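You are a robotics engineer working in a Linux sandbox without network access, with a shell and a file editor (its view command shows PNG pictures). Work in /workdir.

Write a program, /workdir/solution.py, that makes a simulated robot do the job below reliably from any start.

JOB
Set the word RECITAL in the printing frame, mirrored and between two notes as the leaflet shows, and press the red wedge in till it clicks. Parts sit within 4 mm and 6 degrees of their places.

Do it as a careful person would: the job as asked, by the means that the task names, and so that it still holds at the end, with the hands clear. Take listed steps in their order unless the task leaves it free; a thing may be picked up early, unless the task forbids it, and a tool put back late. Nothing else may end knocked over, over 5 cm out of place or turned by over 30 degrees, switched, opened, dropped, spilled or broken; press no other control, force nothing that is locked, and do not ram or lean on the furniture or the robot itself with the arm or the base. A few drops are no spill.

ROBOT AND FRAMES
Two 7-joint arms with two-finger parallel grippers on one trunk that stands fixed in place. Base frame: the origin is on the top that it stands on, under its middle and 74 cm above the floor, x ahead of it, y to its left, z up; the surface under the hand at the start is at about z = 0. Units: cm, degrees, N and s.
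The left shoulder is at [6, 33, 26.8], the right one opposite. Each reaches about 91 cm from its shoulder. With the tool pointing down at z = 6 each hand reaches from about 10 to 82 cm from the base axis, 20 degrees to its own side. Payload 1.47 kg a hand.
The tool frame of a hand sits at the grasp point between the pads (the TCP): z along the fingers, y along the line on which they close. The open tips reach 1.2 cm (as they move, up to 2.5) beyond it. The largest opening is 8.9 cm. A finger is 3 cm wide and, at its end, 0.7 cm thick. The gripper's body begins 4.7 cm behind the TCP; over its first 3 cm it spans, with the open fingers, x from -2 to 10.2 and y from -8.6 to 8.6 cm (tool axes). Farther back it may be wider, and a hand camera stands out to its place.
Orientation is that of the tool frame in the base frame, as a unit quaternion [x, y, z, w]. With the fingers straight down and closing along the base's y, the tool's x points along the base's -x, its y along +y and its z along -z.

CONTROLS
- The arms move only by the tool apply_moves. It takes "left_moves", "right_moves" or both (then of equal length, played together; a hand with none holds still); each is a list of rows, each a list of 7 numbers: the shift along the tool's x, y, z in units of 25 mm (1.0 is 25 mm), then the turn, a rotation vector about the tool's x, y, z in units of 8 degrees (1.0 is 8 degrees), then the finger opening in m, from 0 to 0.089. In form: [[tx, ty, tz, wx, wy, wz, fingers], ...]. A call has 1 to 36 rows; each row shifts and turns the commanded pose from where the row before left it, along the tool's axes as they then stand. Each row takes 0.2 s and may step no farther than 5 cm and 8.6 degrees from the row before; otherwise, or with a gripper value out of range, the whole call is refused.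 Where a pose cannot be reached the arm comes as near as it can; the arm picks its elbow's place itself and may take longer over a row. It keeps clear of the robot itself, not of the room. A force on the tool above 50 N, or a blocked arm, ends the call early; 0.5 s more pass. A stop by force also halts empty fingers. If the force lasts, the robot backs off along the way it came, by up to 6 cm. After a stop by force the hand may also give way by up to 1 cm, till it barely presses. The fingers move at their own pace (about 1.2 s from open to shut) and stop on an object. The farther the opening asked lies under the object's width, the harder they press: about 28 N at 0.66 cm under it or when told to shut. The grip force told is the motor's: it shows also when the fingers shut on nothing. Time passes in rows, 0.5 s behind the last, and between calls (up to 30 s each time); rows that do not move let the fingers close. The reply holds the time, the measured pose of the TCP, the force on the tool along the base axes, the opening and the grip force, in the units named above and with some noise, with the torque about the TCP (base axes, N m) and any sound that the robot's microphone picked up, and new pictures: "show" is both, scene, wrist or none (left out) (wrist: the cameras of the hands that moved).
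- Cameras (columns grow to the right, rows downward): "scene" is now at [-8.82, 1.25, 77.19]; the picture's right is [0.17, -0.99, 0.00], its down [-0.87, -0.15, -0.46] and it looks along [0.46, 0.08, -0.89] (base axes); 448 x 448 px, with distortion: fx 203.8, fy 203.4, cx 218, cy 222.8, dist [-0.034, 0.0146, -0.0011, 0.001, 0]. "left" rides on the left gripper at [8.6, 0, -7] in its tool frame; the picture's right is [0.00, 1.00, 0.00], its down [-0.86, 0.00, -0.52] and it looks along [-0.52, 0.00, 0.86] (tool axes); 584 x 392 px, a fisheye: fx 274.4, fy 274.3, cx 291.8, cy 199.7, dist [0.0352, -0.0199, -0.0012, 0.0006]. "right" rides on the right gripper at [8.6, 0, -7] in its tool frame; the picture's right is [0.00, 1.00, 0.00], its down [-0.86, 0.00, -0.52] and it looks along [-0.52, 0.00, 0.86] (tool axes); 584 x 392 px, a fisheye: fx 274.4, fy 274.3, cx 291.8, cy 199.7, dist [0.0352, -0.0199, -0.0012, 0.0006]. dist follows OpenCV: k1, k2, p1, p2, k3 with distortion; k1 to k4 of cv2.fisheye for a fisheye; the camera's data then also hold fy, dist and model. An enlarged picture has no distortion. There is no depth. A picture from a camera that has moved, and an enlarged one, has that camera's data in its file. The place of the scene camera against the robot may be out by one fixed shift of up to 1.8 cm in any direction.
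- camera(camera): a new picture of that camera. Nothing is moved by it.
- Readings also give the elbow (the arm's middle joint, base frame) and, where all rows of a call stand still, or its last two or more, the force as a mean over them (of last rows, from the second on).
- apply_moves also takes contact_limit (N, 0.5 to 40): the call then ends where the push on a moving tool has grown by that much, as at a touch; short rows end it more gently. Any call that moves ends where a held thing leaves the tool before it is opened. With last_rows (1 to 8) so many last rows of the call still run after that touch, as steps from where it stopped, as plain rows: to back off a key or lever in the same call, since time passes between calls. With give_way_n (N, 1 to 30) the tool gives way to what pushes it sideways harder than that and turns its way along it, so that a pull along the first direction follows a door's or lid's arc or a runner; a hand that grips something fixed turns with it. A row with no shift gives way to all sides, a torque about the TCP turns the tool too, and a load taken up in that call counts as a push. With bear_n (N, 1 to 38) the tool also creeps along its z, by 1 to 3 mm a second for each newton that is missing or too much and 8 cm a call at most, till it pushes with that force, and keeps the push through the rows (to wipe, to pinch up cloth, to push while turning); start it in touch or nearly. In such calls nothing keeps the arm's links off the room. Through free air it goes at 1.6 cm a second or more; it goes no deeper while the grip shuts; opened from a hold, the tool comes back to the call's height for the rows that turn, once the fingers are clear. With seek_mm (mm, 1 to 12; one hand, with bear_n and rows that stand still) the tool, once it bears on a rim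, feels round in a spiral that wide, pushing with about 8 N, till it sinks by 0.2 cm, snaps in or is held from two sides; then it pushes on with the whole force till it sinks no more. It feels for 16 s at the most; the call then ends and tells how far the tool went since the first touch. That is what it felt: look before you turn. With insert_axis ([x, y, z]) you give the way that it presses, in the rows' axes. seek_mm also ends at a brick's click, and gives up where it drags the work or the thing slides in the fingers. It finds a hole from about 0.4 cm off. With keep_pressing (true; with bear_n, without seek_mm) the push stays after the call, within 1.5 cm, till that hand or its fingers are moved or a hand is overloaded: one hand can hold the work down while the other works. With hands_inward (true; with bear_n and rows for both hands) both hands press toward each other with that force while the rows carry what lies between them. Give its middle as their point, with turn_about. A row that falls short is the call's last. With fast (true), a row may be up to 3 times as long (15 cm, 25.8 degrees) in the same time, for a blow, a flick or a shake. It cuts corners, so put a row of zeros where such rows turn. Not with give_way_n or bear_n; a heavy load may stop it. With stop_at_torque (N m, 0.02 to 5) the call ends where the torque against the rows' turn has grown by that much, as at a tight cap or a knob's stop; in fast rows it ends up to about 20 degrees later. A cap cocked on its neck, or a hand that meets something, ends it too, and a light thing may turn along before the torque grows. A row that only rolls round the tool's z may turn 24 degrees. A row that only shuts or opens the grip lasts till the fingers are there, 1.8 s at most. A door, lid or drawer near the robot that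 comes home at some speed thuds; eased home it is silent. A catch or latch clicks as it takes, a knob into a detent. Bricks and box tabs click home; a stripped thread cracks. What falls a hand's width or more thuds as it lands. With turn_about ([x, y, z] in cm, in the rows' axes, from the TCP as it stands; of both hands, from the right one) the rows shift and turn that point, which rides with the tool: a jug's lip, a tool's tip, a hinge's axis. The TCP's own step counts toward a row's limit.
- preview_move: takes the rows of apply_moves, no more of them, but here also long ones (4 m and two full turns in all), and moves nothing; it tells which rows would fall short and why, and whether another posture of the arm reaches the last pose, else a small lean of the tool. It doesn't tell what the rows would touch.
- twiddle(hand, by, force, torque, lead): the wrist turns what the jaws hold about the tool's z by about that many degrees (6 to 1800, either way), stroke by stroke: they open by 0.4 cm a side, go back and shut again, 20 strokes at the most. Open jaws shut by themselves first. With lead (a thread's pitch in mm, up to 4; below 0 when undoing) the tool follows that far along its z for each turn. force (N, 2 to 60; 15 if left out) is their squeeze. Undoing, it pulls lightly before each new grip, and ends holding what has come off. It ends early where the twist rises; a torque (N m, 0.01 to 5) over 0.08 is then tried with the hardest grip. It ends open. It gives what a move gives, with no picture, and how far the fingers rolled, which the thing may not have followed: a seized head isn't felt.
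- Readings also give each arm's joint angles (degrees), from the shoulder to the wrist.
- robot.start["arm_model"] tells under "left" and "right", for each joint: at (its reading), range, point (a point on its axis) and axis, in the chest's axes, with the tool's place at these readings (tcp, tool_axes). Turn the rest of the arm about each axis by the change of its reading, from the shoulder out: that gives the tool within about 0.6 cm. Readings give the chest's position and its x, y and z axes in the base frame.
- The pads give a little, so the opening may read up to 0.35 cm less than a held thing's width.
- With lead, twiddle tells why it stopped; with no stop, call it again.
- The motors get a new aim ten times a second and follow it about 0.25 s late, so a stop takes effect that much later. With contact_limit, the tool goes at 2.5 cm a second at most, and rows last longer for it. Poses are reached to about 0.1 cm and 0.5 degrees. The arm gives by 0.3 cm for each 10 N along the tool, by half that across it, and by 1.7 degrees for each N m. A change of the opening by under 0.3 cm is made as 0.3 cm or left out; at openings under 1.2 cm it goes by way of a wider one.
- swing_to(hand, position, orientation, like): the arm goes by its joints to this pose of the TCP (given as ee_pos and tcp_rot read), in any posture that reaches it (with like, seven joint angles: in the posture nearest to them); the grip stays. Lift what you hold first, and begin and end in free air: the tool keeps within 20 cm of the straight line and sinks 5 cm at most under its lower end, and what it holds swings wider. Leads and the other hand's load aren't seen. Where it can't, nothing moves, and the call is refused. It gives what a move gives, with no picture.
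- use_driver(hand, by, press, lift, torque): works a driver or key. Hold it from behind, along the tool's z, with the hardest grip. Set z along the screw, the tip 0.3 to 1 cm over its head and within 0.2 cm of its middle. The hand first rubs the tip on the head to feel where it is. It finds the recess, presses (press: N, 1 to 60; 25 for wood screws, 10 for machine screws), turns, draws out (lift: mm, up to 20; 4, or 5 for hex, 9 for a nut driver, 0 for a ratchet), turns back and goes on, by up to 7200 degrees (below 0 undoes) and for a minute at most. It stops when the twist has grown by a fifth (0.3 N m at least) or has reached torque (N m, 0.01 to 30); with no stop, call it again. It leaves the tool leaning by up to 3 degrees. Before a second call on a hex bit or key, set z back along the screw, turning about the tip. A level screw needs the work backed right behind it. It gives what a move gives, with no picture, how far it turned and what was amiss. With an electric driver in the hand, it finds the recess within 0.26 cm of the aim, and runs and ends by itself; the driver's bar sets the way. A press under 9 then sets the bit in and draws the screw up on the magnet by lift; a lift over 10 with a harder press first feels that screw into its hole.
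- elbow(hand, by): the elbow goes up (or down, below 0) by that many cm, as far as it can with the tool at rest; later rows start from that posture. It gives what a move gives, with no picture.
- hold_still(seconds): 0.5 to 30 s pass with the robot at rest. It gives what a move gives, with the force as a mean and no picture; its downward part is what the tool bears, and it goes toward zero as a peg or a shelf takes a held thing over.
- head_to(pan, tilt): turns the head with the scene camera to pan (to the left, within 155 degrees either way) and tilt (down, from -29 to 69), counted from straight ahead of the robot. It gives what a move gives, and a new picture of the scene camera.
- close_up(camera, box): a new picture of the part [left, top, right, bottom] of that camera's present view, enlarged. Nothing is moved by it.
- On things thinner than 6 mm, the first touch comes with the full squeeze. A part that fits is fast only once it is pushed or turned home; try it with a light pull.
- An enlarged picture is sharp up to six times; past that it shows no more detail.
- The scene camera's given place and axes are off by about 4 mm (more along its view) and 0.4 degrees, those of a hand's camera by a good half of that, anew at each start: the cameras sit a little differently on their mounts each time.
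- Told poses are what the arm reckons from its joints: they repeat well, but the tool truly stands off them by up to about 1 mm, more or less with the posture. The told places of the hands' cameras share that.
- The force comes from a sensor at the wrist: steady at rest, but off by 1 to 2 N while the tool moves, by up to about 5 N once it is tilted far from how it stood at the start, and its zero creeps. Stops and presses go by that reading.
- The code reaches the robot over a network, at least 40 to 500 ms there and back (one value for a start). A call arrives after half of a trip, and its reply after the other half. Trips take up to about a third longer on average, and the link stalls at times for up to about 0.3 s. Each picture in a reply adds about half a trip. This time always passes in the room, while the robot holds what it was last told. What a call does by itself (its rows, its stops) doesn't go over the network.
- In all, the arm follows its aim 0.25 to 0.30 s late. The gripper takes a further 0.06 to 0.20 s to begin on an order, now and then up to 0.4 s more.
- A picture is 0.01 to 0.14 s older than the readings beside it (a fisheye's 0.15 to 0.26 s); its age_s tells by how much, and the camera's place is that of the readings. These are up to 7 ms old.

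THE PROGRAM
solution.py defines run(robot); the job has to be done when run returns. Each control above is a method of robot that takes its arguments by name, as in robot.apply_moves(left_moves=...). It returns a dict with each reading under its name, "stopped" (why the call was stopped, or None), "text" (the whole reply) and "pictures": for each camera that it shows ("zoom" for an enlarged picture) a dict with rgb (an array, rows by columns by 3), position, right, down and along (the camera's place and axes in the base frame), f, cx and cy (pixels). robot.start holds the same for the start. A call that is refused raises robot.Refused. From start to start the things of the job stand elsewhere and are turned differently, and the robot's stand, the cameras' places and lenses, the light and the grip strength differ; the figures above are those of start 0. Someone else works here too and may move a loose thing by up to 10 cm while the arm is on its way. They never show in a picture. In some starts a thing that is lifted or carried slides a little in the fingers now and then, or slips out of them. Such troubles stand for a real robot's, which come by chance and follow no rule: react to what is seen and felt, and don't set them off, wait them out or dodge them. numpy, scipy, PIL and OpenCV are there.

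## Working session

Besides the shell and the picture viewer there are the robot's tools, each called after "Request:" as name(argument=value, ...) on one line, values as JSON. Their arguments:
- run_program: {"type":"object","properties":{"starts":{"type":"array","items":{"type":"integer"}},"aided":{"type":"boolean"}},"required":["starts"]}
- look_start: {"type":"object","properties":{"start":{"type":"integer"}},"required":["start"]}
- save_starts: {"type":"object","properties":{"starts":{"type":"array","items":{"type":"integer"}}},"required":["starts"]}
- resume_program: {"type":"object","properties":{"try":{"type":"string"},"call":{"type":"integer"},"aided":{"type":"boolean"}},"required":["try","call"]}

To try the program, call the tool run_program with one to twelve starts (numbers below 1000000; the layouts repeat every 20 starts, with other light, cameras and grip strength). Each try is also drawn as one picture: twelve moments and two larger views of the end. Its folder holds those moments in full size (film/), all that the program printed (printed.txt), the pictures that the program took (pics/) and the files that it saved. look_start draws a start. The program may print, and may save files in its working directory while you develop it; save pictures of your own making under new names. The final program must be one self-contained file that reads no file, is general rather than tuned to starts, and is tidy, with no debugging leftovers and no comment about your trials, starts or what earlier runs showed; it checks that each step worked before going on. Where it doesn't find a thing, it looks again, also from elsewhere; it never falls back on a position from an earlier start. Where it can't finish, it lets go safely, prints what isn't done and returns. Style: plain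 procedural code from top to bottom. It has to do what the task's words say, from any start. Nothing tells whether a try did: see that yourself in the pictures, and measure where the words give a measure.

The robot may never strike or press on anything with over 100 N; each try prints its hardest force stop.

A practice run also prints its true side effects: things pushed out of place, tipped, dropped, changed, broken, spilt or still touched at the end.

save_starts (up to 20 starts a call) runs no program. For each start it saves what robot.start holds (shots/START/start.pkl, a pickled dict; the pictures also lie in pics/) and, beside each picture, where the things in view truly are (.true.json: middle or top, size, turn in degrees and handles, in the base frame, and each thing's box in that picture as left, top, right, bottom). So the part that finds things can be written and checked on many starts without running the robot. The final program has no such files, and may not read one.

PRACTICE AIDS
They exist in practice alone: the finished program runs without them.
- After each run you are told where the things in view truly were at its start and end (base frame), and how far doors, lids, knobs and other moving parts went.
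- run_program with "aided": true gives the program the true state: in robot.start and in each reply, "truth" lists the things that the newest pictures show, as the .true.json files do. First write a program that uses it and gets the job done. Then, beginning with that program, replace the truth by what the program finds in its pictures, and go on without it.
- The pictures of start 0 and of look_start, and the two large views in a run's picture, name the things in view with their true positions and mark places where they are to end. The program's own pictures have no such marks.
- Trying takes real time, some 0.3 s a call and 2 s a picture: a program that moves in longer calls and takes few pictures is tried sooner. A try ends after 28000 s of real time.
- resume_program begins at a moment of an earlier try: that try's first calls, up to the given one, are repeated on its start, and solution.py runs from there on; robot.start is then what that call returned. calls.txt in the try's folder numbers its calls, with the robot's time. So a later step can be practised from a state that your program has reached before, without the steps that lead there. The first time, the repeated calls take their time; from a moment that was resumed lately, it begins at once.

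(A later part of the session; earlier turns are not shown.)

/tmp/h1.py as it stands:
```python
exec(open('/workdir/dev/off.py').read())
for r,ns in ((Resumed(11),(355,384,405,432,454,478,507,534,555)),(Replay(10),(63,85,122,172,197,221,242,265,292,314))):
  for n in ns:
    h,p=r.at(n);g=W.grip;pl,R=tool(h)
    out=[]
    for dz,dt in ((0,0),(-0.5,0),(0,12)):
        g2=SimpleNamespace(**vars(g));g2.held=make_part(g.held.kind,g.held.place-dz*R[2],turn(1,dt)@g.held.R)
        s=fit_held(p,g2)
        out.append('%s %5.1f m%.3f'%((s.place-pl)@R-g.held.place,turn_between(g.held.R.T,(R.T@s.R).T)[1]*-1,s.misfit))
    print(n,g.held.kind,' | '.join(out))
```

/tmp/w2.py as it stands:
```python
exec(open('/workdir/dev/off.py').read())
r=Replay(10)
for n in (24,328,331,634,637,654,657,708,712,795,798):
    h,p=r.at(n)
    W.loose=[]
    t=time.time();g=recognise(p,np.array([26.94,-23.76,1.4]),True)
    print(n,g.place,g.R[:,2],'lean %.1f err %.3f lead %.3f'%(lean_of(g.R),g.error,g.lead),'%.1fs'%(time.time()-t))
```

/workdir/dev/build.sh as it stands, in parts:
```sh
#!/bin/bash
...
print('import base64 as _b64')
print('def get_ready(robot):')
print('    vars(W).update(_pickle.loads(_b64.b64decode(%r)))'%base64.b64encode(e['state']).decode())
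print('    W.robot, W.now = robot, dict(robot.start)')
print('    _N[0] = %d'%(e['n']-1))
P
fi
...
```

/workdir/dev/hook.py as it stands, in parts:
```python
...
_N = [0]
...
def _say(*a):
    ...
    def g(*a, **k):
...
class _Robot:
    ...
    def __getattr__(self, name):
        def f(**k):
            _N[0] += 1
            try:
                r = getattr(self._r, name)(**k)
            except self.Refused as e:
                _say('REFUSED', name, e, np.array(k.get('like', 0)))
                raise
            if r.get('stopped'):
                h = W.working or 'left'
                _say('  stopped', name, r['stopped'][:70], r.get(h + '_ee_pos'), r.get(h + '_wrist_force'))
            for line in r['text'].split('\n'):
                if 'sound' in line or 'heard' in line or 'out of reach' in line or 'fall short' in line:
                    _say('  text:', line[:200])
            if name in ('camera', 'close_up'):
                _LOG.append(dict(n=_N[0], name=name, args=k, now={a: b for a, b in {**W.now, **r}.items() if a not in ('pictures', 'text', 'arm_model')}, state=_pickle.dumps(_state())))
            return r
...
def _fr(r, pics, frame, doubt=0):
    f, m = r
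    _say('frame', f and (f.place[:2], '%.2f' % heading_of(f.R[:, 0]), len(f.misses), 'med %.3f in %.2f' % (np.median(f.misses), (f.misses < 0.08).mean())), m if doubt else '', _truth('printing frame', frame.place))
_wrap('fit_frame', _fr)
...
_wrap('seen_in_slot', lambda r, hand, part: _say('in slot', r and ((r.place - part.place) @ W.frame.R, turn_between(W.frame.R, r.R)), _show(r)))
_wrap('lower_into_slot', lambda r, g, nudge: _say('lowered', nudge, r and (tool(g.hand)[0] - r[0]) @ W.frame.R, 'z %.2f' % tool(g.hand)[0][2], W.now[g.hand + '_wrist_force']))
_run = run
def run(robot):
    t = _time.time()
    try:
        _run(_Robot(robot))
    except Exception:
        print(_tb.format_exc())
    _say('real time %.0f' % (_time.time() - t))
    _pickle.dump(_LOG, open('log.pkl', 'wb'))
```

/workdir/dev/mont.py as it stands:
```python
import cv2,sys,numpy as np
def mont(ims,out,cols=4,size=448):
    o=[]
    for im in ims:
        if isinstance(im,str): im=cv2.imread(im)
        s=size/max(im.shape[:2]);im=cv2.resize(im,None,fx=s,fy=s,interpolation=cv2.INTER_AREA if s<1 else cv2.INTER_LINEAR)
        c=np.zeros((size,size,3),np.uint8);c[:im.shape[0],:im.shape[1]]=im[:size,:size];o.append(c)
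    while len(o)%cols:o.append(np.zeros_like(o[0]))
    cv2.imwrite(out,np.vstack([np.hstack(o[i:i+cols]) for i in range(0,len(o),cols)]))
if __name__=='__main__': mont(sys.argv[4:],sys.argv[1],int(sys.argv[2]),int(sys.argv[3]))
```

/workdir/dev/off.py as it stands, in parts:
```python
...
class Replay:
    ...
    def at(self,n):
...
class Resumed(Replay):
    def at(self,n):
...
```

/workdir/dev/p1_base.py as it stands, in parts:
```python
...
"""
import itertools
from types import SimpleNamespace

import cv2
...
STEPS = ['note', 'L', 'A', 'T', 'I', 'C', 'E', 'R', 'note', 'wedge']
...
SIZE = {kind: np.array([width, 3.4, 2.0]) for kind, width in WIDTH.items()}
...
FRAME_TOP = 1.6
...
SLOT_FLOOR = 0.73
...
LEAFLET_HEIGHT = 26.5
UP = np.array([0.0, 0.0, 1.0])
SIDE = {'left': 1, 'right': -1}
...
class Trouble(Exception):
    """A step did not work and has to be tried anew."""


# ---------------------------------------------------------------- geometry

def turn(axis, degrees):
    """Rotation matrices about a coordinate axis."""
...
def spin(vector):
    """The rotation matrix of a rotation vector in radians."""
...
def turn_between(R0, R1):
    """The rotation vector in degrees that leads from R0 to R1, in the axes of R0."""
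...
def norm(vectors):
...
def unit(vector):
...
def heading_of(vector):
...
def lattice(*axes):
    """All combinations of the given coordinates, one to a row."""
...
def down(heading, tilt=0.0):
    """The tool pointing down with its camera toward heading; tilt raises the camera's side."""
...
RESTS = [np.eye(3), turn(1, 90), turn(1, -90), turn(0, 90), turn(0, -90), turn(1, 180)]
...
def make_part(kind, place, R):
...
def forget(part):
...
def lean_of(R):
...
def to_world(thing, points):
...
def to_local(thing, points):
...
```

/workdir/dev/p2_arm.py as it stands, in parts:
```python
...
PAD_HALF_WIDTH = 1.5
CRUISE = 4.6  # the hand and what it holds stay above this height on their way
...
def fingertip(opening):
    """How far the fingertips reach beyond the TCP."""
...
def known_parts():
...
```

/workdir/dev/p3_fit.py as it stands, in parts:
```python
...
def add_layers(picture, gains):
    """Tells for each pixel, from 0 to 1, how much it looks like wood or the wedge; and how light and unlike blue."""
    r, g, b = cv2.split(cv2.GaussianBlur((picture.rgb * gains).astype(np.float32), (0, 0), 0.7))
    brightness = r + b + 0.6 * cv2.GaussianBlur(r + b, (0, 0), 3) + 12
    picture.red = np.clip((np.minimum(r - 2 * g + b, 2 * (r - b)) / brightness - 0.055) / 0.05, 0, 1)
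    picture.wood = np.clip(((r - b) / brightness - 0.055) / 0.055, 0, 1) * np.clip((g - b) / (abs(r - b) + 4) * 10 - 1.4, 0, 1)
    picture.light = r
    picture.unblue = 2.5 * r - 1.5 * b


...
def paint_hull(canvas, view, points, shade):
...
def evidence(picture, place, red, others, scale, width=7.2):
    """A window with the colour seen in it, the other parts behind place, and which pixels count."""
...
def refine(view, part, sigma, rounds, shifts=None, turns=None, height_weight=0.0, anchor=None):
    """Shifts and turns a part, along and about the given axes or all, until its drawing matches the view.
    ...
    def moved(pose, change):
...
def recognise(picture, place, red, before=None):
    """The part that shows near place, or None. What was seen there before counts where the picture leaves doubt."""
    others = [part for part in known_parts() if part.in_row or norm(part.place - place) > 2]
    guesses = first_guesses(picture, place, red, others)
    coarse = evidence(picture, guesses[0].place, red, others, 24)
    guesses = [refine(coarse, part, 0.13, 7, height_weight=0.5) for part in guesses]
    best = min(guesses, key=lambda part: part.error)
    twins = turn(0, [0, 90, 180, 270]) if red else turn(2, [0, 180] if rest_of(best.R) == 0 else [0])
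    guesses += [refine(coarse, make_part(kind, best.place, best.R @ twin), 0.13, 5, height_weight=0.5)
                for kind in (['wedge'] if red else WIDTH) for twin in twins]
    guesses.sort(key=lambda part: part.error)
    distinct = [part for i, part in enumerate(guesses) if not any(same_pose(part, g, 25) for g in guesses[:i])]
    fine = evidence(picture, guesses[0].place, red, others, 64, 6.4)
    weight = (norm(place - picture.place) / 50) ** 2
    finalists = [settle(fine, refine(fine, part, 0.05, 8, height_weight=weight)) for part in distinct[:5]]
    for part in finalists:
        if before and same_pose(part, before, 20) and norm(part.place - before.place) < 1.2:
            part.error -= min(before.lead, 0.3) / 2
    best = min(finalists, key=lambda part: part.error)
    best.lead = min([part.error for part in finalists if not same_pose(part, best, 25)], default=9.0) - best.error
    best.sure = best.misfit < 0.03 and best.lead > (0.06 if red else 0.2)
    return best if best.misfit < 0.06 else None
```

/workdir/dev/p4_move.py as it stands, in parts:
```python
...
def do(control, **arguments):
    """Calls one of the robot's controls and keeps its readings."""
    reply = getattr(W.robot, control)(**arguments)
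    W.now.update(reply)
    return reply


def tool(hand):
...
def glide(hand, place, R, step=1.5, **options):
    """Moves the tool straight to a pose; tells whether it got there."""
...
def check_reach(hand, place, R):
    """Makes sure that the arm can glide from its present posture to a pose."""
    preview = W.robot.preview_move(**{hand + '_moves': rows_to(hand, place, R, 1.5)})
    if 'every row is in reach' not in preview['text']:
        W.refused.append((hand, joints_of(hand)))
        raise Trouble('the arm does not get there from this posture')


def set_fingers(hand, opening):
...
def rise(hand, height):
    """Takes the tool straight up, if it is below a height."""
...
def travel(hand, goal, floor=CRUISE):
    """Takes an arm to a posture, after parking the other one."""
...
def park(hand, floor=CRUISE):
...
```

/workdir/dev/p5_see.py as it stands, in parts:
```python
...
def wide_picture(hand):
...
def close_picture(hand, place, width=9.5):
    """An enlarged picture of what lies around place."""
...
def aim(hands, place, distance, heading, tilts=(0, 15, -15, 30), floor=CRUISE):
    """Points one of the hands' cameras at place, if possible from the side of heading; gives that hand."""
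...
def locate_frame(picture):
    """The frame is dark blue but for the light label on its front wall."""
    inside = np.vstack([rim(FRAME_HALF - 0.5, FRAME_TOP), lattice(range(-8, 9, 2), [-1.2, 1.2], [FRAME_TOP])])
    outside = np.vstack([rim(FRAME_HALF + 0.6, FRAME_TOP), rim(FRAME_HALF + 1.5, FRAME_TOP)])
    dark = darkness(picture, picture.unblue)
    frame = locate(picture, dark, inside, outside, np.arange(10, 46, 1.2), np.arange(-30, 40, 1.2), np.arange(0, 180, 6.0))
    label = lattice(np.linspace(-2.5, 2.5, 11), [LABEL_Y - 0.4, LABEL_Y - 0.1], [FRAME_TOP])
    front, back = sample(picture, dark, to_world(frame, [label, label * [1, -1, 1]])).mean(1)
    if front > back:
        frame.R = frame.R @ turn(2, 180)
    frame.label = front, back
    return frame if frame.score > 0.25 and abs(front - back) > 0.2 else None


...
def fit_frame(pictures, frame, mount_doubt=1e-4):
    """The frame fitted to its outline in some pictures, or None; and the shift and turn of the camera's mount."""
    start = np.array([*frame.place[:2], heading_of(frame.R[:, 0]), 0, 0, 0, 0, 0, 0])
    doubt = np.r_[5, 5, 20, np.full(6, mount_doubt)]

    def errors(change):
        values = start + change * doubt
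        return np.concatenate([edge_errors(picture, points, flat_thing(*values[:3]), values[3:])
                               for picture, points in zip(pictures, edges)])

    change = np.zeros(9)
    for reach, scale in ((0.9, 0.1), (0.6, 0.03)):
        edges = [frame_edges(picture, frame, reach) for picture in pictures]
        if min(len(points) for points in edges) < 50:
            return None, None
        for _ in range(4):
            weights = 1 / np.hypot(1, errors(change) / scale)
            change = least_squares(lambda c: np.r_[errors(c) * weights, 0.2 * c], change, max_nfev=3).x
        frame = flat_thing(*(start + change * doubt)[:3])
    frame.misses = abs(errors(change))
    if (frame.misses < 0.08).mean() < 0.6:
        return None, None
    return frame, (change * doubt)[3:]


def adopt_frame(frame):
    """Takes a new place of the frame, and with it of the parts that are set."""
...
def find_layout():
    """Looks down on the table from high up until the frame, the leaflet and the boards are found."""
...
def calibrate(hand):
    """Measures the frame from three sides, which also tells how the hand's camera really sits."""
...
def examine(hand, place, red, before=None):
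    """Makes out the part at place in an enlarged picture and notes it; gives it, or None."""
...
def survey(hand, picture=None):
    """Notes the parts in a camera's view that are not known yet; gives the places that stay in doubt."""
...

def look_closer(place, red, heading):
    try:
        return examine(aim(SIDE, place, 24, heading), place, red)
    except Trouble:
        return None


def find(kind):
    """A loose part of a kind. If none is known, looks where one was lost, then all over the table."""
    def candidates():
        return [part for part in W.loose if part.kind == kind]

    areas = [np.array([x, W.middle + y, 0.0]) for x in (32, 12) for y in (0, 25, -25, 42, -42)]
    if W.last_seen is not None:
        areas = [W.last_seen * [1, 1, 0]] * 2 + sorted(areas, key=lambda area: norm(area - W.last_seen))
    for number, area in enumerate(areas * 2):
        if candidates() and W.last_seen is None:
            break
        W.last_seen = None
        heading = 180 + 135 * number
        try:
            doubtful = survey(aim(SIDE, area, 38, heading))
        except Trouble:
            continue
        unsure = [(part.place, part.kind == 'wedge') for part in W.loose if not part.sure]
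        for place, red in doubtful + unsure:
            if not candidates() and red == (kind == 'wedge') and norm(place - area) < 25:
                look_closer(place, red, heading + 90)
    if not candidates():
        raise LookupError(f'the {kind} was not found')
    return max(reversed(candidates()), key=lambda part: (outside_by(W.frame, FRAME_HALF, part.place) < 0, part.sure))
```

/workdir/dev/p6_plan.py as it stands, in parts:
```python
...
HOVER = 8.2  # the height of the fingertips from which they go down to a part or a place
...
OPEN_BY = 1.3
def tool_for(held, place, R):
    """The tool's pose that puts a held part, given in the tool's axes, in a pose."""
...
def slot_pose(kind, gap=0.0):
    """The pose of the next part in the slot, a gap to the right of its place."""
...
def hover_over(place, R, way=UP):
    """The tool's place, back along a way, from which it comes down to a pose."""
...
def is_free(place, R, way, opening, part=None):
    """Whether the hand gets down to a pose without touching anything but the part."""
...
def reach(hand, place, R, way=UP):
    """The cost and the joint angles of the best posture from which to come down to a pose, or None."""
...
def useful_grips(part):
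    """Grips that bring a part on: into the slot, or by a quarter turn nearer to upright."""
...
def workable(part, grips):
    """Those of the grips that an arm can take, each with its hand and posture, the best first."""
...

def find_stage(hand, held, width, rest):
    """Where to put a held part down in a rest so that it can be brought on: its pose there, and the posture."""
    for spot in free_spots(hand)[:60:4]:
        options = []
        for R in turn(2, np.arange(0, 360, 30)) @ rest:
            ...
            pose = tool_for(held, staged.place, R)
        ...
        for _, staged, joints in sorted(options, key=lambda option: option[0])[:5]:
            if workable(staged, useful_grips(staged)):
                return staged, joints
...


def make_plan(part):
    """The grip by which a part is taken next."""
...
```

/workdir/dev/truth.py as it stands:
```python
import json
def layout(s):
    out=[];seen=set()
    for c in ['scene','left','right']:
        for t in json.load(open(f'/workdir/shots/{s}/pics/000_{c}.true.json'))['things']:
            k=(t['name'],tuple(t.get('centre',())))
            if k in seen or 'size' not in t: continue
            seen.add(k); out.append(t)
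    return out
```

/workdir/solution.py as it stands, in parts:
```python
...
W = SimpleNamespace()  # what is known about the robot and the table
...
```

View /workdir/v/w1.png

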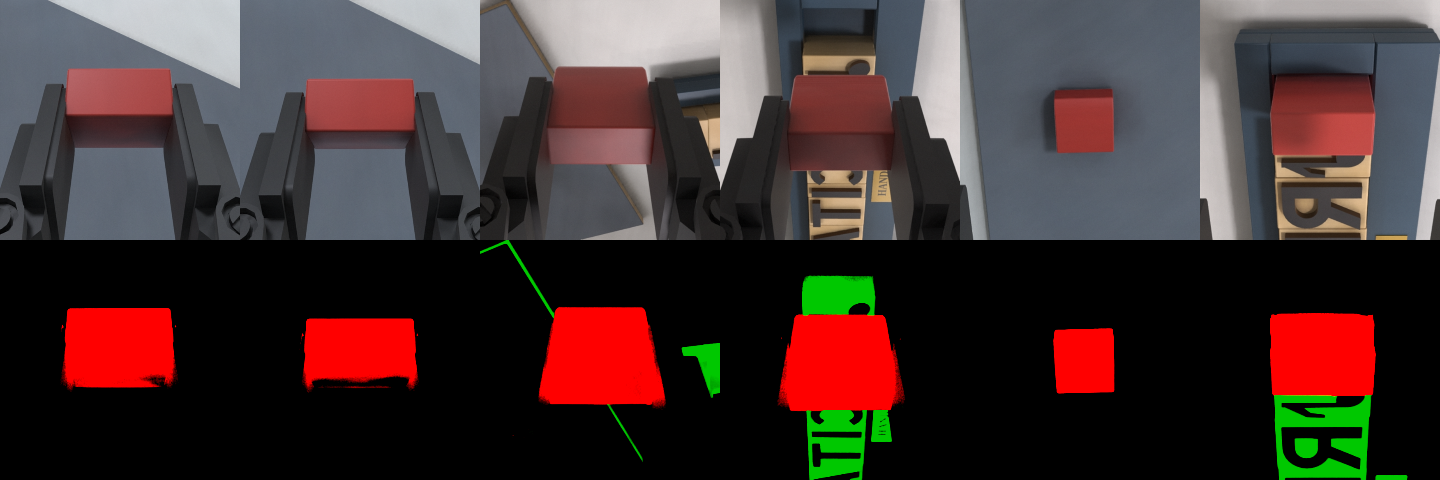

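```bash
cd /workdir; python3 - <<'E'
p='dev/p3_fit.py';s=open(p).read()
s=s.replace('''    picture.red = np.clip((np.minimum(r - 2 * g + b, 2 * (r - b)) / brightness - 0.055) / 0.05, 0, 1)
''','''    redness = np.minimum(r - 2 * g + b, 2 * (r - b))
    edge = np.maximum(0.07 * brightness, 0.5 * cv2.dilate(redness, np.ones((5, 5))))
    picture.red = np.clip(1.5 * redness / edge - 1, 0, 1)
''')
open(p,'w').write(s)
E
python3 /tmp/h1.py | head -9; python3 /tmp/w2.py; cat > /tmp/w4.py <<'E'
exec(open('/workdir/dev/off.py').read())
r=Resumed(11)
for n,pl in ((332,[26.9,-23.8,1.4]),(340,[26.9,-23.8,1.4]),(368,[31.3,-17.2,1.4]),(375,[31.3,-17.2,1.4]),(396,[32.4,-19.5,2.3]),(418,[33.5,16.5,0.8]),(421,[33.5,16.5,0.8]),(445,[32.5,-19.6,2.3]),(467,[35,16,0.8]),(546,[32.4,-19.5,2.3])):
    h,p=r.at(n)
    W.loose=[]
    t=time.time();g=recognise(p,np.array(pl),True)
    print(n,g.place,g.R[:,2],'lean %.1f err %.3f lead %.3f'%(lean_of(g.R),g.error,g.lead),'view',unit(to_local(g,p.place)))
E
python3 /tmp/w4.py
```

```text
355 wedge [-0.04 -0.03 -0.  ]   1.0 m0.003 | [ 0.16 -0.03 -0.23]   2.5 m0.004 | [ 0.   -0.03 -0.06]   1.4 m0.003
384 wedge [-0.   -0.03  0.07]   7.0 m0.006 | [ 0.21 -0.03 -0.19]   8.0 m0.008 | [ 0.05 -0.03  0.02]   7.6 m0.005
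405 wedge [-0.06  0.02 -0.06]  -1.6 m0.000 | [ 0.13  0.02 -0.26]  -3.9 m0.000 | [-0.18  0.02  0.07]   0.7 m0.001
432 wedge [-0.08 -0.03 -0.01]   0.7 m0.002 | [ 0.13 -0.03 -0.25]   2.7 m0.003 | [-0.01 -0.03 -0.09]   2.1 m0.002
454 wedge [-0.05  0.02 -0.07]  -1.7 m0.000 | [ 0.14  0.01 -0.28]  -3.8 m0.000 | [-0.2   0.01  0.09]   1.1 m0.001
478 wedge [-0.09 -0.03 -0.04]   0.5 m0.002 | [ 0.13 -0.03 -0.29]   2.7 m0.003 | [-0.01 -0.03 -0.13]   1.3 m0.002
507 wedge [ 0.1  -0.02  0.21]   7.7 m0.008 | [ 0.28 -0.03 -0.02]   8.8 m0.010 | [ 0.13 -0.03  0.18]   8.2 m0.009
534 wedge [-0.03 -0.02  0.11]   6.6 m0.006 | [ 0.2  -0.03 -0.18]   7.8 m0.007 | [ 0.05 -0.02  0.02]   7.7 m0.005
555 wedge [-0.04  0.01  0.03]  -0.4 m0.000 | [ 0.13  0.01 -0.15]  -2.4 m0.001 | [-0.15  0.01  0.14]   2.2 m0.001
24 [ 26.9 -23.6   1.4] [1.   0.03 0.  ] lean 0.0 err 0.006 lead 0.077 0.3s
328 [ 26.82 -23.84   1.4 ] [1.   0.03 0.  ] lean 0.0 err 0.005 lead 0.058 0.3s
331 [ 26.94 -23.73   1.4 ] [1.   0.03 0.  ] lean 0.0 err 0.002 lead 0.141 0.3s
634 [ 26.93 -23.75   1.4 ] [1.   0.03 0.  ] lean 0.0 err 0.002 lead 0.152 0.3s
637 [ 26.84 -23.79   1.4 ] [1.   0.03 0.  ] lean 0.0 err 0.003 lead 0.064 0.2s
654 [ 26.79 -23.82   1.4 ] [1.   0.03 0.  ] lean 0.0 err 0.004 lead 0.048 0.3s
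657 [ 26.88 -23.93   1.4 ] [1.   0.03 0.  ] lean 0.0 err 0.002 lead 0.133 0.3s
708 [ 26.92 -23.91   1.4 ] [1.   0.02 0.  ] lean 0.0 err 0.008 lead 0.030 0.3s
712 [ 26.82 -23.82   1.4 ] [1.   0.03 0.  ] lean 0.0 err 0.003 lead 0.059 0.2s
795 [ 26.95 -23.73   1.4 ] [1.   0.03 0.  ] lean 0.0 err 0.002 lead 0.151 0.3s
798 [ 26.82 -23.8    1.4 ] [1.   0.03 0.  ] lean 0.0 err 0.003 lead 0.056 0.2s
332 [ 27.21 -23.73   1.4 ] [-1.   -0.03  0.  ] lean 0.0 err 0.004 lead 0.003 view [-0.84 -0.02  0.54]
340 [ 26.85 -23.82   1.4 ] [1.   0.02 0.  ] lean 0.0 err 0.003 lead 0.061 view [-0.88  0.02  0.47]
368 [ 31.25 -17.16   1.4 ] [-0.48  0.88  0.  ] lean 0.0 err 0.002 lead 0.039 view [ 0.85  0.01 -0.52]
375 [ 31.36 -17.32   1.4 ] [-0.49  0.87  0.  ] lean 0.0 err 0.002 lead 0.072 view [-0.72 -0.    0.7 ]
396 [ 32.33 -19.49   2.3 ] [0. 0. 1.] lean 0.0 err 0.006 lead 0.071 view [-0.44 -0.01  0.9 ]
418 [33.56 16.46  0.8 ] [-0.95  0.31  0.  ] lean 0.0 err 0.009 lead 0.056 view [-0.95 -0.06  0.31]
421 [33.61 16.43  0.8 ] [-0.95  0.31  0.  ] lean 0.0 err 0.002 lead 0.078 view [-0.74  0.02  0.67]
445 [ 32.45 -19.52   2.3 ] [0. 0. 1.] lean 0.0 err 0.007 lead 0.057 view [-0.44 -0.01  0.9 ]
467 [35.11 15.94  0.8 ] [-0.86  0.52  0.  ] lean 0.0 err 0.006 lead 0.063 view [-0.92  0.03  0.38]
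546 [ 32.34 -19.4    2.3 ] [0. 0. 1.] lean 0.0 err 0.006 lead 0.074 view [-0.44 -0.01  0.9 ]
```

```bash
cd /workdir; grep -o "^{'clock.*'stopped'" runs/011_start0/printed.txt | cut -c1-900; grep -o "'text': '.\{0,900\}" runs/011_start0/printed.txt | head -2; sed -n 1,200p dev/truth.py; cat /tmp/t2.py
```

```text
import json
def layout(s):
    out=[];seen=set()
    for c in ['scene','left','right']:
        for t in json.load(open(f'/workdir/shots/{s}/pics/000_{c}.true.json'))['things']:
            k=(t['name'],tuple(t.get('centre',())))
            if k in seen or 'size' not in t: continue
            seen.add(k); out.append(t)
    return out
exec(open('/workdir/dev/off.py').read())
KN={'music':'note','red':'wedge'}
def world(s):
    L=layout(s)
    g=lambda n:[t for t in L if n in t['name']]
    W.frame=flat_thing(*g('frame')[0]['centre'][:2],g('frame')[0]['yaw'])
    W.leaflet=flat_thing(*g('leaflet')[0]['centre'][:2],g('leaflet')[0]['yaw'])
    W.boards=[flat_thing(*t['centre'][:2],t['yaw']+90) for t in g('board')]
    W.middle=W.frame.place[1];W.refused=[];W.row=[];W.loose=[];W.blocked=[]
    W.now={h+'_joint angles':PARKED for h in SIDE}
    for t in L:
        n=t['name'].split()
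        k=KN.get(n[0]) or (n[1].upper() if n[0]=='letter' else None)
        if not k: continue
        R=turn(2,t['yaw'])
        if t['tilt']>45: R=R@turn(1,90)
        z=t['foot_top_z'][0]+lowest(k,R)
        if 3<t['tilt']%90<87: z=0.6+lowest(k,R)
        W.loose.append(make_part(k,[*t['centre'][:2],z],R))
if __name__=='__main__':
  for s in map(int,sys.argv[1:]):
    world(s)
    print('layout',s,W.frame.place)
    for k in STEPS:
        c=[p for p in W.loose if p.kind==k]
        if not c:
            print('  ',k,'not in truth');p=make_part(k,*slot_pose(k));p.in_row=True;W.row.append(p);continue
        part=c[0];txt=''
        t0=time.time()
        for it in range(4):
            plan=make_plan(part)
            if not plan: txt+=' NO PLAN %s'%part.place;break
            h=plan.hand
            r=find_route(h,PARKED,plan.joints,CRUISE,False)
            txt+=' | %s %s c%.1f tilt%.0f q%s r%s'%(h[0],'set' if plan.rest is None else 'flip' if rest_of(plan.rest)!=rest_of(part.R) else 'CARRY',plan.cost,np.degrees(np.arcsin(plan.R[2,0])),plan.joints.astype(int),r and len(r))
            forget(part)
            if plan.rest is None:
                q=reach(h,*tool_for(plan.held,*slot_pose(k)))[1]
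                r=find_route(h,plan.joints,q,CRUISE,False);txt+=' slot %s r%s'%(q.astype(int),r and len(r));break
            part,q=find_stage(h,plan.held,plan.width,plan.rest);W.loose.append(part)
            r=find_route(h,plan.joints,q,CRUISE,False);txt+=' stage %s r%s'%(part.place,r and len(r))
        forget(part)
        p=make_part(k,*slot_pose(k));p.in_row=True;W.row.append(p)
        print('  ',k,'%.1fs'%(time.time()-t0),c[0].place[:2],txt)
```

```bash
cd /workdir; grep -n "^{" runs/011_start0/printed.txt | cut -c1-1800
```

```text
72:{'stopped': 'stopped in row 2 (left hand): the force on the tool passed its limit at 51 N (the readings are from after the stop); the commanded pose is now the measured one', 'text': "clock: 1078.2\nleft_ee_pos: [19.59, -3.88, 6.58]\nleft_tcp_rot: [-0.566, 0.824, 0.004, 0.008]\nleft_wrist_force: [-1.7, 2.6, 2.1]\nleft_ft_torque: [-0.11, -0.05, -0.02]\nleft_grip_width: 0.0\nleft_finger_force: 22.3\nleft_joint angles: [49.5, 3.2, 20.4, 143.8, -3.4, 33.9, -38.3]\nleft_elbow: [8.9, 26.81, 55.8]\nright_ee_pos: [34.32, -32.98, 46.23]\nright_tcp_rot: [0.999, 0.002, 0.044, 0.001]\nright_wrist_force: [0.3, -0.2, -0.1]\nright_ft_torque: [0.03, 0.02, -0.02]\nright_grip_width: 4.46\nright_finger_force: 0.0\nright_joint angles: [0.0, -35.0, 0.0, 110.0, 0.0, 100.0, -0.1]\nright_elbow: [-6.49, -33.0, 53.78]\nleft joints allow a turn about the tool's z of: [140.0, -210.0]\nchest position: [0.03, 0.01, 26.8]\nchest axes: [[1.0, 0.0, 0.0], [0.0, 1.0, 0.0], [0.0, 0.0, 1.0]]\nhead pan, tilt: [9.9, 62.3]\nstops so far: 1, the hardest at 51 N\nstopped in row 2 (left hand): the force on the tool passed its limit at 51 N (the readings are from after the stop); the commanded pose is now the measured one", 'clock': 1078.2, 'left_ee_pos': [19.59, -3.88, 6.58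], 'left_tcp_rot': [-0.566, 0.824, 0.004, 0.008], 'left_wrist_force': [-1.7, 2.6, 2.1], 'left_ft_torque': [-0.11, -0.05, -0.02], 'left_grip_width': 0.0, 'left_finger_force': 22.3, 'left_joint angles': [49.5, 3.2, 20.4, 143.8, -3.4, 33.9, -38.3], 'left_elbow': [8.9, 26.81, 55.8], 'right_ee_pos': [34.32, -32.98, 46.23], 'right_tcp_rot': [0.999, 0.002, 0.044, 0.001], 'right_wrist_force': [0.3, -0.2, -0.1], 'right_ft_torque': [0.03, 0.02, -0.02], 'right_grip_width': 4.46, 'right_finger_force': 0.0, 'right_joint angles': [0.0, -35.0, 0.0, 110.0,
```

```bash
cd /workdir; python3 - <<'E'
p='dev/p1_base.py';s=open(p).read()
s=s.replace("import itertools\n","import itertools\nimport re\n")
open(p,'w').write(s)

p='dev/p3_fit.py';s=open(p).read()
s=s.replace('''    guesses.sort(key=lambda part: part.error)
    distinct =''','''    guesses.sort(key=lambda part: part.error)
    if before:
        guesses.insert(1, refine(coarse, before, 0.13, 7, height_weight=0.5))
    distinct =''')
s=s.replace("best.lead > (0.06 if red else 0.2)","best.lead > (0.1 if red else 0.2)")
open(p,'w').write(s)

p='dev/p4_move.py';s=open(p).read()
s=s.replace('''    """Calls one of the robot's controls and keeps its readings."""
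    reply = getattr(W.robot, control)(**arguments)
    W.now.update(reply)
''','''    """Calls one of the robot's controls, keeps its readings and listens for a click."""
    reply = getattr(W.robot, control)(**arguments)
    W.now.update(reply)
    W.clicked = W.clicked or bool(re.search('heard:.*(click|snap)', reply['text']))
''')
s=s.replace("preview = W.robot.preview_move(**{","preview = do('preview_move', **{")
open(p,'w').write(s)

p='dev/p5_see.py';s=open(p).read()
s=s.replace("    frame.label = front, back\n","")
s=s.replace('''def look_closer(place, red, heading):
    try:
        return examine(aim(SIDE, place, 24, heading), place, red)
    except Trouble:
        return None
''','''def look_closer(place, red, heading, before=None):
    """Examines what lies at place, aslant from the side of heading."""
    try:
        return examine(aim(SIDE, place, 22, heading, (-12, 0, 15, 30)), place, red, before)
    except Trouble:
        return before


def make_sure(part):
    """Looks at a part from further sides until there is no doubt about it; gives it, or None."""
    red = part.kind == 'wedge'
    telling_side = heading_of(part.R[:, 1 if red else 2])
    for off in (0, 90, 180, 270):
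        if part and not part.sure:
            forget(part)
            W.last_seen = part.place
            part = look_closer(part.place, red, telling_side + off, part)
    return part
''')
s=s.replace('''        unsure = [(part.place, part.kind == 'wedge') for part in W.loose if not part.sure]
        for place, red in doubtful + unsure:
            if not candidates() and red == (kind == 'wedge') and norm(place - area) < 25:
                look_closer(place, red, heading + 90)
''','''        for place, red in doubtful:
            if not candidates() and red == (kind == 'wedge') and norm(place - area) < 25:
                look_closer(place, red, heading + 90)
        for part in W.loose:
            if not candidates() and kind != 'wedge' and norm(part.place - area) < 25:
                make_sure(part)
                W.last_seen = None
''')
open(p,'w').write(s)

p='dev/p6_plan.py';s=open(p).read()
s=s.replace('''def find_stage(hand, held, width, rest):
    """Where to put a held part down in a rest so that it can be brought on: its pose there, and the posture."""''','''def find_stage(hand, held, width, rest, anywhere=False):
    """Where to put a held part down in a rest so that it can be brought on: its pose there, and the posture."""''')
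s=s.replace("            if workable(staged, useful_grips(staged)):","            if anywhere or workable(staged, useful_grips(staged)):")
open(p,'w').write(s)
E
cat > dev/p7_job.py <<'E'

# ---------------------------------------------------------------- handling the parts

SQUEEZE_BY = 1.0
ENTRY_GAP = 0.35  # a block goes down this far from its neighbour and is then slid up to it
TOUCH = 4.0
HARDEST_PRESS = 46.0


def still_held(hand):
    return W.now[hand + '_grip_width'] > W.opening[hand] + 0.35


def check_held(hand):
    if not still_held(hand):
        raise Trouble('it has slipped out')


def back_off(hand):
    rise(hand, HOVER - 3 * tool(hand)[1][2, 2])


def get_above(kind):
    """Brings a hand above a part and looks at it from there; gives the part and its grip."""
    part, seen_by = make_sure(find(kind)), None
    for _ in range(5):
        if part is None or part.kind != kind:
            raise Trouble('it is not where it was seen')
        plan = make_plan(part)
        forget(part)
        W.last_seen = part.place
        if plan is None:
            raise Trouble('it offers no grip')
        set_fingers(plan.hand, plan.width + OPEN_BY)
        place, R = tool(plan.hand)
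        if (seen_by == plan.hand and norm(hover_over(plan.place, plan.R, plan.way) - place) < 2.5
                and norm(turn_between(R, plan.R)) < 25):
            return plan
        travel(plan.hand, plan.joints)
        part, seen_by = examine(plan.hand, part.place, kind == 'wedge', part), plan.hand
    raise Trouble('its pose stays in doubt')


def pick_up(kind):
    """Takes a part and lifts it."""
    grip = get_above(kind)
    hand, hover = grip.hand, hover_over(grip.place, grip.R, grip.way)
    glide(hand, hover, grip.R)
    check_reach(hand, grip.place, grip.R)
    if not glide(hand, grip.place, grip.R, 0.4, contact_limit=TOUCH):
        raise Trouble('the fingers met something')
    set_fingers(hand, max(0.0, grip.width - SQUEEZE_BY))
    if not -0.4 < W.now[hand + '_grip_width'] - grip.width < 0.15:
        set_fingers(hand, grip.width + OPEN_BY)
        raise Trouble('the fingers did not close on it')
    W.grip = grip
    glide(hand, hover, grip.R, 1.0)


def let_go(grip, by):
    set_fingers(grip.hand, grip.width + by)
    W.grip = None
    back_off(grip.hand)


def put_down(grip):
    """Puts the held part on a free spot, from where it is taken anew."""
    hand = grip.hand
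    stage = (find_stage(hand, grip.held, grip.width, grip.rest)
             or find_stage(hand, grip.held, grip.width, grip.rest, anywhere=True))
    if stage is None:
        raise Trouble('there is no place to put it down')
    part, joints = stage
    travel(hand, joints)
    place, R = tool_for(grip.held, part.place, part.R)
    glide(hand, hover_over(place, R), R)
    check_reach(hand, place, R)
    if glide(hand, place + 1.2 * UP, R, 0.5, contact_limit=TOUCH):
        glide(hand, place - 0.15 * UP, R, 0.15, contact_limit=TOUCH)
    check_held(hand)
    if tool(hand)[0][2] > place[2] + 0.9:
        W.blocked.append(part.place)
        raise Trouble('it met something on its way down')
    let_go(grip, OPEN_BY)
    part.lead = 0.3
    part.sure = True
    W.loose.append(part)
    W.last_seen = None


def see_held(grip):
    """Measures how the part lies in the fingers; tells whether it could be made out."""
    place, R = tool(grip.hand)
    expected = make_part(grip.held.kind, place + R @ grip.held.place, R @ grip.held.R)
    picture = close_picture(grip.hand, expected.place, 7.5)
    coarse, fine = (evidence(picture, expected.place, expected.kind == 'wedge', known_parts(), scale)
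                    for scale in (24, 64))
    finger = lattice((-PAD_HALF_WIDTH, PAD_HALF_WIDTH), grip.width / 2 + np.array([-0.1, 1]), (-1, fingertip(grip.width)))
    for view, side in itertools.product((coarse, fine), (1, -1)):
        paint_hull(view.counts, view, place + finger * [1, side, 1] @ R.T, 0)
    guesses = [make_part(expected.kind, expected.place - sunk * UP, spin(np.radians(tipped) * R[:, 1]) @ expected.R)
               for sunk, tipped in lattice((0, 0.5), (0, 15, -15))]
    rough = min([refine(coarse, guess, 0.15, 8, turns=[R[:, 1]], anchor=expected) for guess in guesses],
                key=lambda part: part.error)
    seen = refine(fine, rough, 0.05, 10, turns=[R[:, 1]], anchor=expected)
    if seen.misfit < 0.06:
        grip.held = make_part(seen.kind, (seen.place - place) @ R, R.T @ seen.R)
    return seen.misfit < 0.06


def follow_frame(hand):
    """Measures the frame from above the slot, which is exact across it; measures it anew if it has been moved."""
    frame, _ = fit_frame([wide_picture(hand)], W.frame)
    if frame is None or norm(frame.place - W.frame.place) > 0.5:
        calibrate(hand)
        raise Trouble('the frame had to be measured anew')
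    frame.place = to_world(frame, to_local(frame, W.frame.place) * [1, 0, 0])
    adopt_frame(frame)


def lower_into_slot(grip):
    """Brings the held part down in the slot, feeling for the way in; tells whether it went in."""
    hand, kind = grip.hand, grip.held.kind
    follow_frame(hand)
    made_out = see_held(grip)
    along, across = W.frame.R[:, 0], W.frame.R[:, 1]
    place, R = tool_for(grip.held, *slot_pose(kind, 0.1 if kind == 'wedge' else ENTRY_GAP))
    check_held(hand)
    if not made_out or not is_free(place + 0.25 * UP, R, UP, grip.width):
        grip.rest = RESTS[0]
        raise Trouble('it has shifted too far in the fingers')
    glide(hand, hover_over(place, R), R)
    check_reach(hand, place, R)
    depth = FRAME_TOP - SLOT_FLOOR
    for nudge in (0, 0.09, -0.09, 0.18, -0.18):
        entry = place + nudge * (along if kind == 'wedge' else across)
        if not glide(hand, entry + (depth + 0.35) * UP, R, 0.5, contact_limit=TOUCH):
            break
        glide(hand, entry - 0.1 * UP, R, 0.15, contact_limit=TOUCH)
        check_held(hand)
        if tool(hand)[0][2] < entry[2] + 0.4:
            return True
        glide(hand, tool(hand)[0] + 0.4 * UP, R)
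    back_off(hand)
    return False


def seen_in_slot(hand, part):
    """A part that should be in the slot as a picture shows it there, or None."""
    picture = close_picture(hand, part.place + UP, 7.5)
    others = [other for other in known_parts() if other is not part]
    seen = part
    for scale, sigma in ((24, 0.13), (64, 0.05)):
        seen = refine(evidence(picture, seen.place, part.kind == 'wedge', others, scale), seen, sigma, 8, anchor=part)
    return seen if seen.misfit < 0.08 else None


def is_in_place(seen, part):
    """Whether what was seen lies where a part of the row belongs. The wedge finds its seat as it is pressed."""
    leeway = 2 if part.kind == 'wedge' else 1
    return (seen is not None and (abs(to_local(part, seen.place)) < leeway * np.array([0.33, 0.25, 0.35])).all()
            and norm(turn_between(part.R, seen.R)) < 6 * leeway)


def set_in_slot(grip):
    """Sets the held part at the end of the row and checks that it sits there."""
    hand, kind = grip.hand, grip.held.kind
    found = reach(hand, *tool_for(grip.held, *slot_pose(kind)))
    if found is None:
        grip.rest = RESTS[0]
        raise Trouble('this grip does not reach the slot')
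    travel(hand, found[1])
    W.clicked = False
    if not any(lower_into_slot(grip) for _ in range(2)):
        grip.rest = RESTS[0]
        raise Trouble('it does not enter the slot')
    if kind != 'wedge':
        place, R = tool(hand)
        glide(hand, place - (ENTRY_GAP + 0.2) * W.frame.R[:, 0] + 0.05 * UP, R, 0.1, contact_limit=2 * TOUCH)
    let_go(grip, 0.8)
    part = make_part(kind, *slot_pose(kind))
    W.last_seen = part.place
    if not is_in_place(seen_in_slot(hand, part), part):
        raise Trouble('it does not sit right')
    part.in_row = True
    W.row.append(part)
    W.last_seen = None


def recover():
    """Gets the working hand clear after something went wrong."""
    if W.grip and not still_held(W.grip.hand):
        W.last_seen = tool(W.grip.hand)[0]
        let_go(W.grip, OPEN_BY)
    if W.working:
        back_off(W.working)


def persist(name, step, attempts):
    """Repeats a step until it tells that it is done, starting anew wherever something goes wrong."""
    for _ in range(attempts):
        try:
            if step():
                return
        except (Trouble, W.robot.Refused) as trouble:
            print(f'{name}: {trouble}; trying again')
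            recover()
    raise Failure(f'{name} did not succeed')


def bring_on(kind):
    """Takes a part and sets it in the row, or puts it down nearer to upright; tells whether it is in the row."""
    if W.grip is None:
        pick_up(kind)
    check_held(W.grip.hand)
    if W.grip.rest is not None:
        put_down(W.grip)
        return False
    set_in_slot(W.grip)
    return True


def press_wedge():
    """Presses on the wedge with the shut fingers, harder and harder, until it clicks."""
    if W.clicked:
        return True
    tip = to_world(W.row[-1], [0.05, 0, SIZE['wedge'][2] / 2 + fingertip(0)])
    options = [(reach(hand, tip, R), hand, R) for hand in SIDE for R in (W.frame.R @ down(0), W.frame.R @ down(180))]
    options = [option for option in options if option[0]]
    if not options:
        raise Trouble('no hand reaches it')
    (_, joints), hand, R = min(options, key=lambda option: option[0][0])
    travel(hand, joints)
    follow_frame(hand)
    set_fingers(hand, 0.0)
    check_reach(hand, tip, R)
    glide(hand, tip + 1.5 * UP, R, 0.5, contact_limit=TOUCH)
    unloaded = np.array(do('hold_still', seconds=0.5)[hand + '_wrist_force'])
    glide(hand, tip - 0.3 * UP, R, 0.15, contact_limit=TOUCH)
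    force = np.zeros(3)
    while not W.clicked and force[2] < HARDEST_PRESS and tool(hand)[0][2] > tip[2] - 0.6:
        shift = (0.01 * force * [1, 1, 0] - 0.12 * UP) @ R
        reply = do('apply_moves', **{hand + '_moves': [[*(shift / 2.5).tolist(), 0, 0, 0, 0], [0] * 7, [0] * 7]})
        force = reply[hand + '_wrist_force'] - unloaded
        if reply['stopped']:
            break
    back_off(hand)
    set_fingers(hand, 4.7)
    if not W.clicked:
        raise Trouble('it has not clicked')
    return True


def check_row():
    """Looks at every part of the row once more."""
    doubtful = list(W.row)
    for side in (90, 270, 0, 180):
        if doubtful:
            middle = np.mean([part.place for part in doubtful], axis=0)
            hand = aim(SIDE, middle, 27, heading_of(W.frame.R[:, 0]) + side, (15, 30, 0))
            follow_frame(hand)
            doubtful = [part for part in doubtful if not is_in_place(seen_in_slot(hand, part), part)]
    if doubtful:
        raise Failure('not seen in place in the frame: ' + ', '.join(part.kind for part in doubtful))
    return True


# ---------------------------------------------------------------- the job

def get_ready():
    """Parks the arms, finds the things on the table and measures the cameras' mounts."""
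    for hand in SIDE:
        rise(hand, 38)
        set_fingers(hand, 4.7)
    for hand in SIDE:
        park(hand, LEAFLET_HEIGHT + 3)
    hand, picture = find_layout()
    doubtful = survey(hand, picture) + survey('right')
    calibrate('left')
    calibrate('right')
    for place, red in doubtful + survey('left'):
        if all(norm(part.place - place) > 2 for part in W.loose):
            look_closer(place, red, 180)
    return True


def stand_clear():
    """Puts down what is still held and takes the working arm away."""
    if W.grip:
        W.grip.rest = RESTS[0] if W.grip.rest is None else W.grip.rest
        put_down(W.grip)
    if W.working:
        park(W.working, CRUISE if W.leaflet else LEAFLET_HEIGHT + 3)
    return True


def run(robot):
    vars(W).update(robot=robot, now=dict(robot.start), opening={hand: 8.9 for hand in SIDE}, working=None, grip=None,
                   refused=[], blocked=[], frame=None, leaflet=None, boards=[], loose=[], row=[], middle=0.0,
                   last_seen=None, clicked=False)
    W.cameras = {hand: hand_camera(hand, robot.start['pictures'][hand]) for hand in SIDE}
    try:
        persist('finding the work', get_ready, 3)
        for kind in STEPS[len(W.row):]:
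            persist(f'setting the {kind}', lambda: bring_on(kind), 20)
        persist('pressing the wedge', press_wedge, 3)
        persist('checking the row', check_row, 3)
        print('Done: the row is set and the wedge has clicked.')
    except Failure as failure:
        print(f'Not done: {failure}. Still to set: {STEPS[len(W.row):]}. The wedge has clicked: {W.clicked}.')
    try:
        persist('standing clear', stand_clear, 4)
    except Failure as failure:
        print(f'Not done: {failure}.')
E
python3 - <<'E'
p='/workdir/dev/p1_base.py';s=open(p).read()
s=s.replace('''    """A step did not work and has to be tried anew."""
''','''    """A step did not work and has to be tried anew."""


class Failure(Exception):
    """The job cannot be finished."""
''')
open(p,'w').write(s)
p='/workdir/dev/p5_see.py';s=open(p).read()
s=s.replace("raise LookupError(","raise Failure(")
s=s.replace('''    frame.misses = abs(errors(change))
    if (frame.misses < 0.08).mean() < 0.6:''','''    if (abs(errors(change)) < 0.08).mean() < 0.6:''')
open(p,'w').write(s)
p='/workdir/dev/p7_job.py';s=open(p).read()
s=s.replace("looks at it from there; gives the part and its grip.","looks at it from there; gives the grip for it.")
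open(p,'w').write(s)
p='/workdir/dev/hook.py';s=open(p).read()
s=s.replace(""", len(f.misses), 'med %.3f in %.2f' % (np.median(f.misses), (f.misses < 0.08).mean()))""",")")
s=s.replace("lambda r, g, nudge: _say('lowered', nudge, r and (tool(g.hand)[0] - r[0]) @ W.frame.R,","lambda r, g: _say('lowered', r, (tool(g.hand)[0] - tool_for(g.held, *slot_pose(g.held.kind))[0]) @ W.frame.R,")
s=s.replace("""            for line in r['text']""","""            if name == 'apply_moves' and W.working and W.opening[W.working] == 0:
                _say('  press', r[W.working + '_ee_pos'], r[W.working + '_wrist_force'])
            for line in r['text']""")
s=s.replace("r['stopped'][:70]","r['stopped'][8:90].replace('the force on the tool changed by as much as', '')")
open(p,'w').write(s)
p='/workdir/dev/build.sh';s=open(p).read()
s=s.replace("print('def get_ready(robot):')","print('def get_ready():')").replace("print('    W.robot, W.now = robot, dict(robot.start)')\n","").replace("""print('    _N[0] = %d'%(e['n']-1))""","""print('    _N[0] = %d'%(e['n']-1))
print('    return True')""")
open(p,'w').write(s)
p='/workdir/dev/hook.py';s=open(p).read()
s=s.replace("""def run(robot):
    t = _time.time()
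""","""_hc = hand_camera
def hand_camera(hand, raw):
    return raw and _hc(hand, raw)
def run(robot):
    t = _time.time()
    for h in SIDE:
        robot.start['pictures'].setdefault(h, None)
""")
open(p,'w').write(s)
E
dev/build.sh dev 10 328
```

```text
1606 solution.py
```

Request:
resume_program(try="010_start0", call=327, aided=true)

```text
start 0: the program ran to its end; ended at 748 s after 100 calls; force stops 0; side effects: none; picture: runs/012_start0/film.png
truly, at the start (base frame, cm): printing frame middle [22.4, 5.3, 0.8], turned -110.0 degrees; music note block middle [36.5, 28.7, 1.8], turned 112.0 degrees; letter l block middle [18.5, -11.8, 1.8], turned 85.0 degrees; letter a block middle [37.9, 22.9, 1.8], turned -45.0 degrees; letter t block middle [19.8, 36.3, 1.8], turned -158.0 degrees; letter i block middle [38.3, 37.4, 1.8], turned 124.0 degrees; letter c block middle [40.0, -18.3, 1.7], turned 78.0 degrees; letter e block middle [20.0, -20.8, 1.8], turned 111.0 degrees; letter r block middle [21.9, 24.4, 1.8], turned -119.0 degrees; music note block middle [28.7, -16.3, 1.8], turned 73.0 degrees; red locking wedge middle [26.9, -23.8, 1.4], turned 180.0 degrees; type setting leaflet middle [54.9, -4.9, 13.3], turned -91.0 degrees; letter f block middle [28.3, 26.0, 1.8], turned -97.0 degrees; second type board middle [28.5, -20.5, 0.3], turned -90.0 degrees; first type board middle [28.8, 30.0, 0.3], turned -97.0 degrees; blue paint bottle middle [63.0, 33.1, 7.8], turned -68.0 degrees
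truly, at the end (base frame, cm): printing frame middle [22.4, 5.3, 0.8], turned -110.0 degrees; music note block middle [26.2, 14.1, 1.9], turned -110.0 degrees; letter l block middle [25.6, 12.3, 1.9], turned -110.0 degrees; letter a block middle [24.7, 10.1, 1.9], turned -110.0 degrees; letter t block middle [23.8, 7.6, 1.9], turned -110.0 degrees; letter i block middle [23.1, 5.8, 1.9], turned 70.0 degrees; letter c block middle [22.5, 4.1, 1.9], turned -110.0 degrees; letter e block middle [21.7, 2.1, 1.9], turned -110.0 degrees; letter r block middle [21.0, -0.1, 1.9], turned -110.0 degrees; music note block middle [20.2, -2.1, 1.9], turned -110.0 degrees; red locking wedge middle [19.6, -3.8, 2.4], turned -110.0 degrees
  press [19.7, -3.74, 6.65] [-1.2, 5.0, 18.2]
[399 710]   press [19.71, -3.75, 6.65] [-1.4, 5.6, 20.4]
[400 712]   press [19.62, -3.68, 6.55] [-2.5, 7.6, 23.3]
[400 712]   text: heard: snap
[401 714]   press [19.55, -3.42, 10.22] [-0.4, 0.7, -0.3]
[405 721] frame (array([22.45,  5.37]), '-110.60')  TRUE [22.4, 5.3, 0.8] yaw -110.0 tilt 0
[406 721] in slot (array([ 0.01, -0.05, -0.01]), array([ 0.81, -0.93, -0.16])) note [26.19 14.07  1.92] yaw -110.8 rest 0 lean 1.2 misfit 0.002 lead 0.00 TRUE [26.2, 14.1, 1.9] yaw -110.0 tilt 0
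[407 721] in slot (array([-0.02,  0.  , -0.01]), array([0.43, 0.32, 0.08])) L [25.6  12.34  1.92] yaw -110.5 rest 0 lean 0.5 misfit 0.003 lead 0.00 TRUE [25.6, 12.3, 1.9] yaw -110.0 tilt 0
[408 721] in slot (array([-0.03,  0.06,  0.12]), array([1.27, 1.55, 0.04])) A [24.81 10.08  2.05] yaw -110.5 rest 0 lean 2.0 misfit 0.018 lead 0.00 TRUE [24.7, 10.1, 1.9] yaw -110.0 tilt 0
[409 721] in slot None None
[410 721] in slot None None
[411 721] in slot None None
[412 721] in slot (array([-0.05, -0.01,  0.06]), array([0.89, 0.08, 0.03])) E [21.73  2.08  1.99] yaw -110.6 rest 0 lean 0.9 misfit 0.006 lead 0.00 TRUE [21.7, 2.1, 1.9] yaw -110.0 tilt 0
[413 721] in slot (array([-0.02,  0.  ,  0.04]), array([ 0.53, -0.47,  0.36])) R [20.92 -0.11  1.97] yaw -110.2 rest 0 lean 0.7 misfit 0.003 lead 0.00 TRUE [21.0, -0.1, 1.9] yaw -110.0 tilt 0
[414 721] in slot (array([-0.01, -0.05,  0.03]), array([0.74, 0.44, 0.28])) note [20.15 -2.02  1.96] yaw -110.3 rest 0 lean 0.9 misfit 0.001 lead 0.00 TRUE [20.2, -2.1, 1.9] yaw -110.0 tilt 0
[415 721] in slot (array([ 0.2 , -0.04,  0.05]), array([ 1.12, -0.88,  0.91])) wedge [19.51 -3.76  2.48] yaw -109.7 rest 0 lean 1.4 misfit 0.030 lead 0.00 TRUE [19.6, -3.8, 2.4] yaw -110.0 tilt 0
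[421 738] frame (array([22.6 ,  5.31]), '-110.11')  TRUE [22.4, 5.3, 0.8] yaw -110.0 tilt 0
[422 738] in slot (array([-0.02, -0.02, -0.02]), array([-0.07, -2.18, -0.34])) T [23.92  7.53  1.91] yaw -110.4 rest 0 lean 2.2 misfit 0.002 lead 0.00 TRUE [23.8, 7.6, 1.9] yaw -110.0 tilt 0
[423 738] in slot (array([-0.  , -0.02, -0.01]), array([-0.26, -2.71, -0.28])) I [23.27  5.73  1.92] yaw -110.4 rest 0 lean 2.7 misfit 0.003 lead 0.00 TRUE [23.1, 5.8, 1.9] yaw 70.0 tilt 0
[424 738] in slot (array([-0.05, -0.01, -0.04]), array([-0.29, -0.07,  0.19])) C [22.69  4.12  1.89] yaw -109.9 rest 0 lean 0.3 misfit 0.001 lead 0.00 TRUE [22.5, 4.1, 1.9] yaw -110.0 tilt 0
Done: the row is set and the wedge has clicked.
[427 748] real time 133
```

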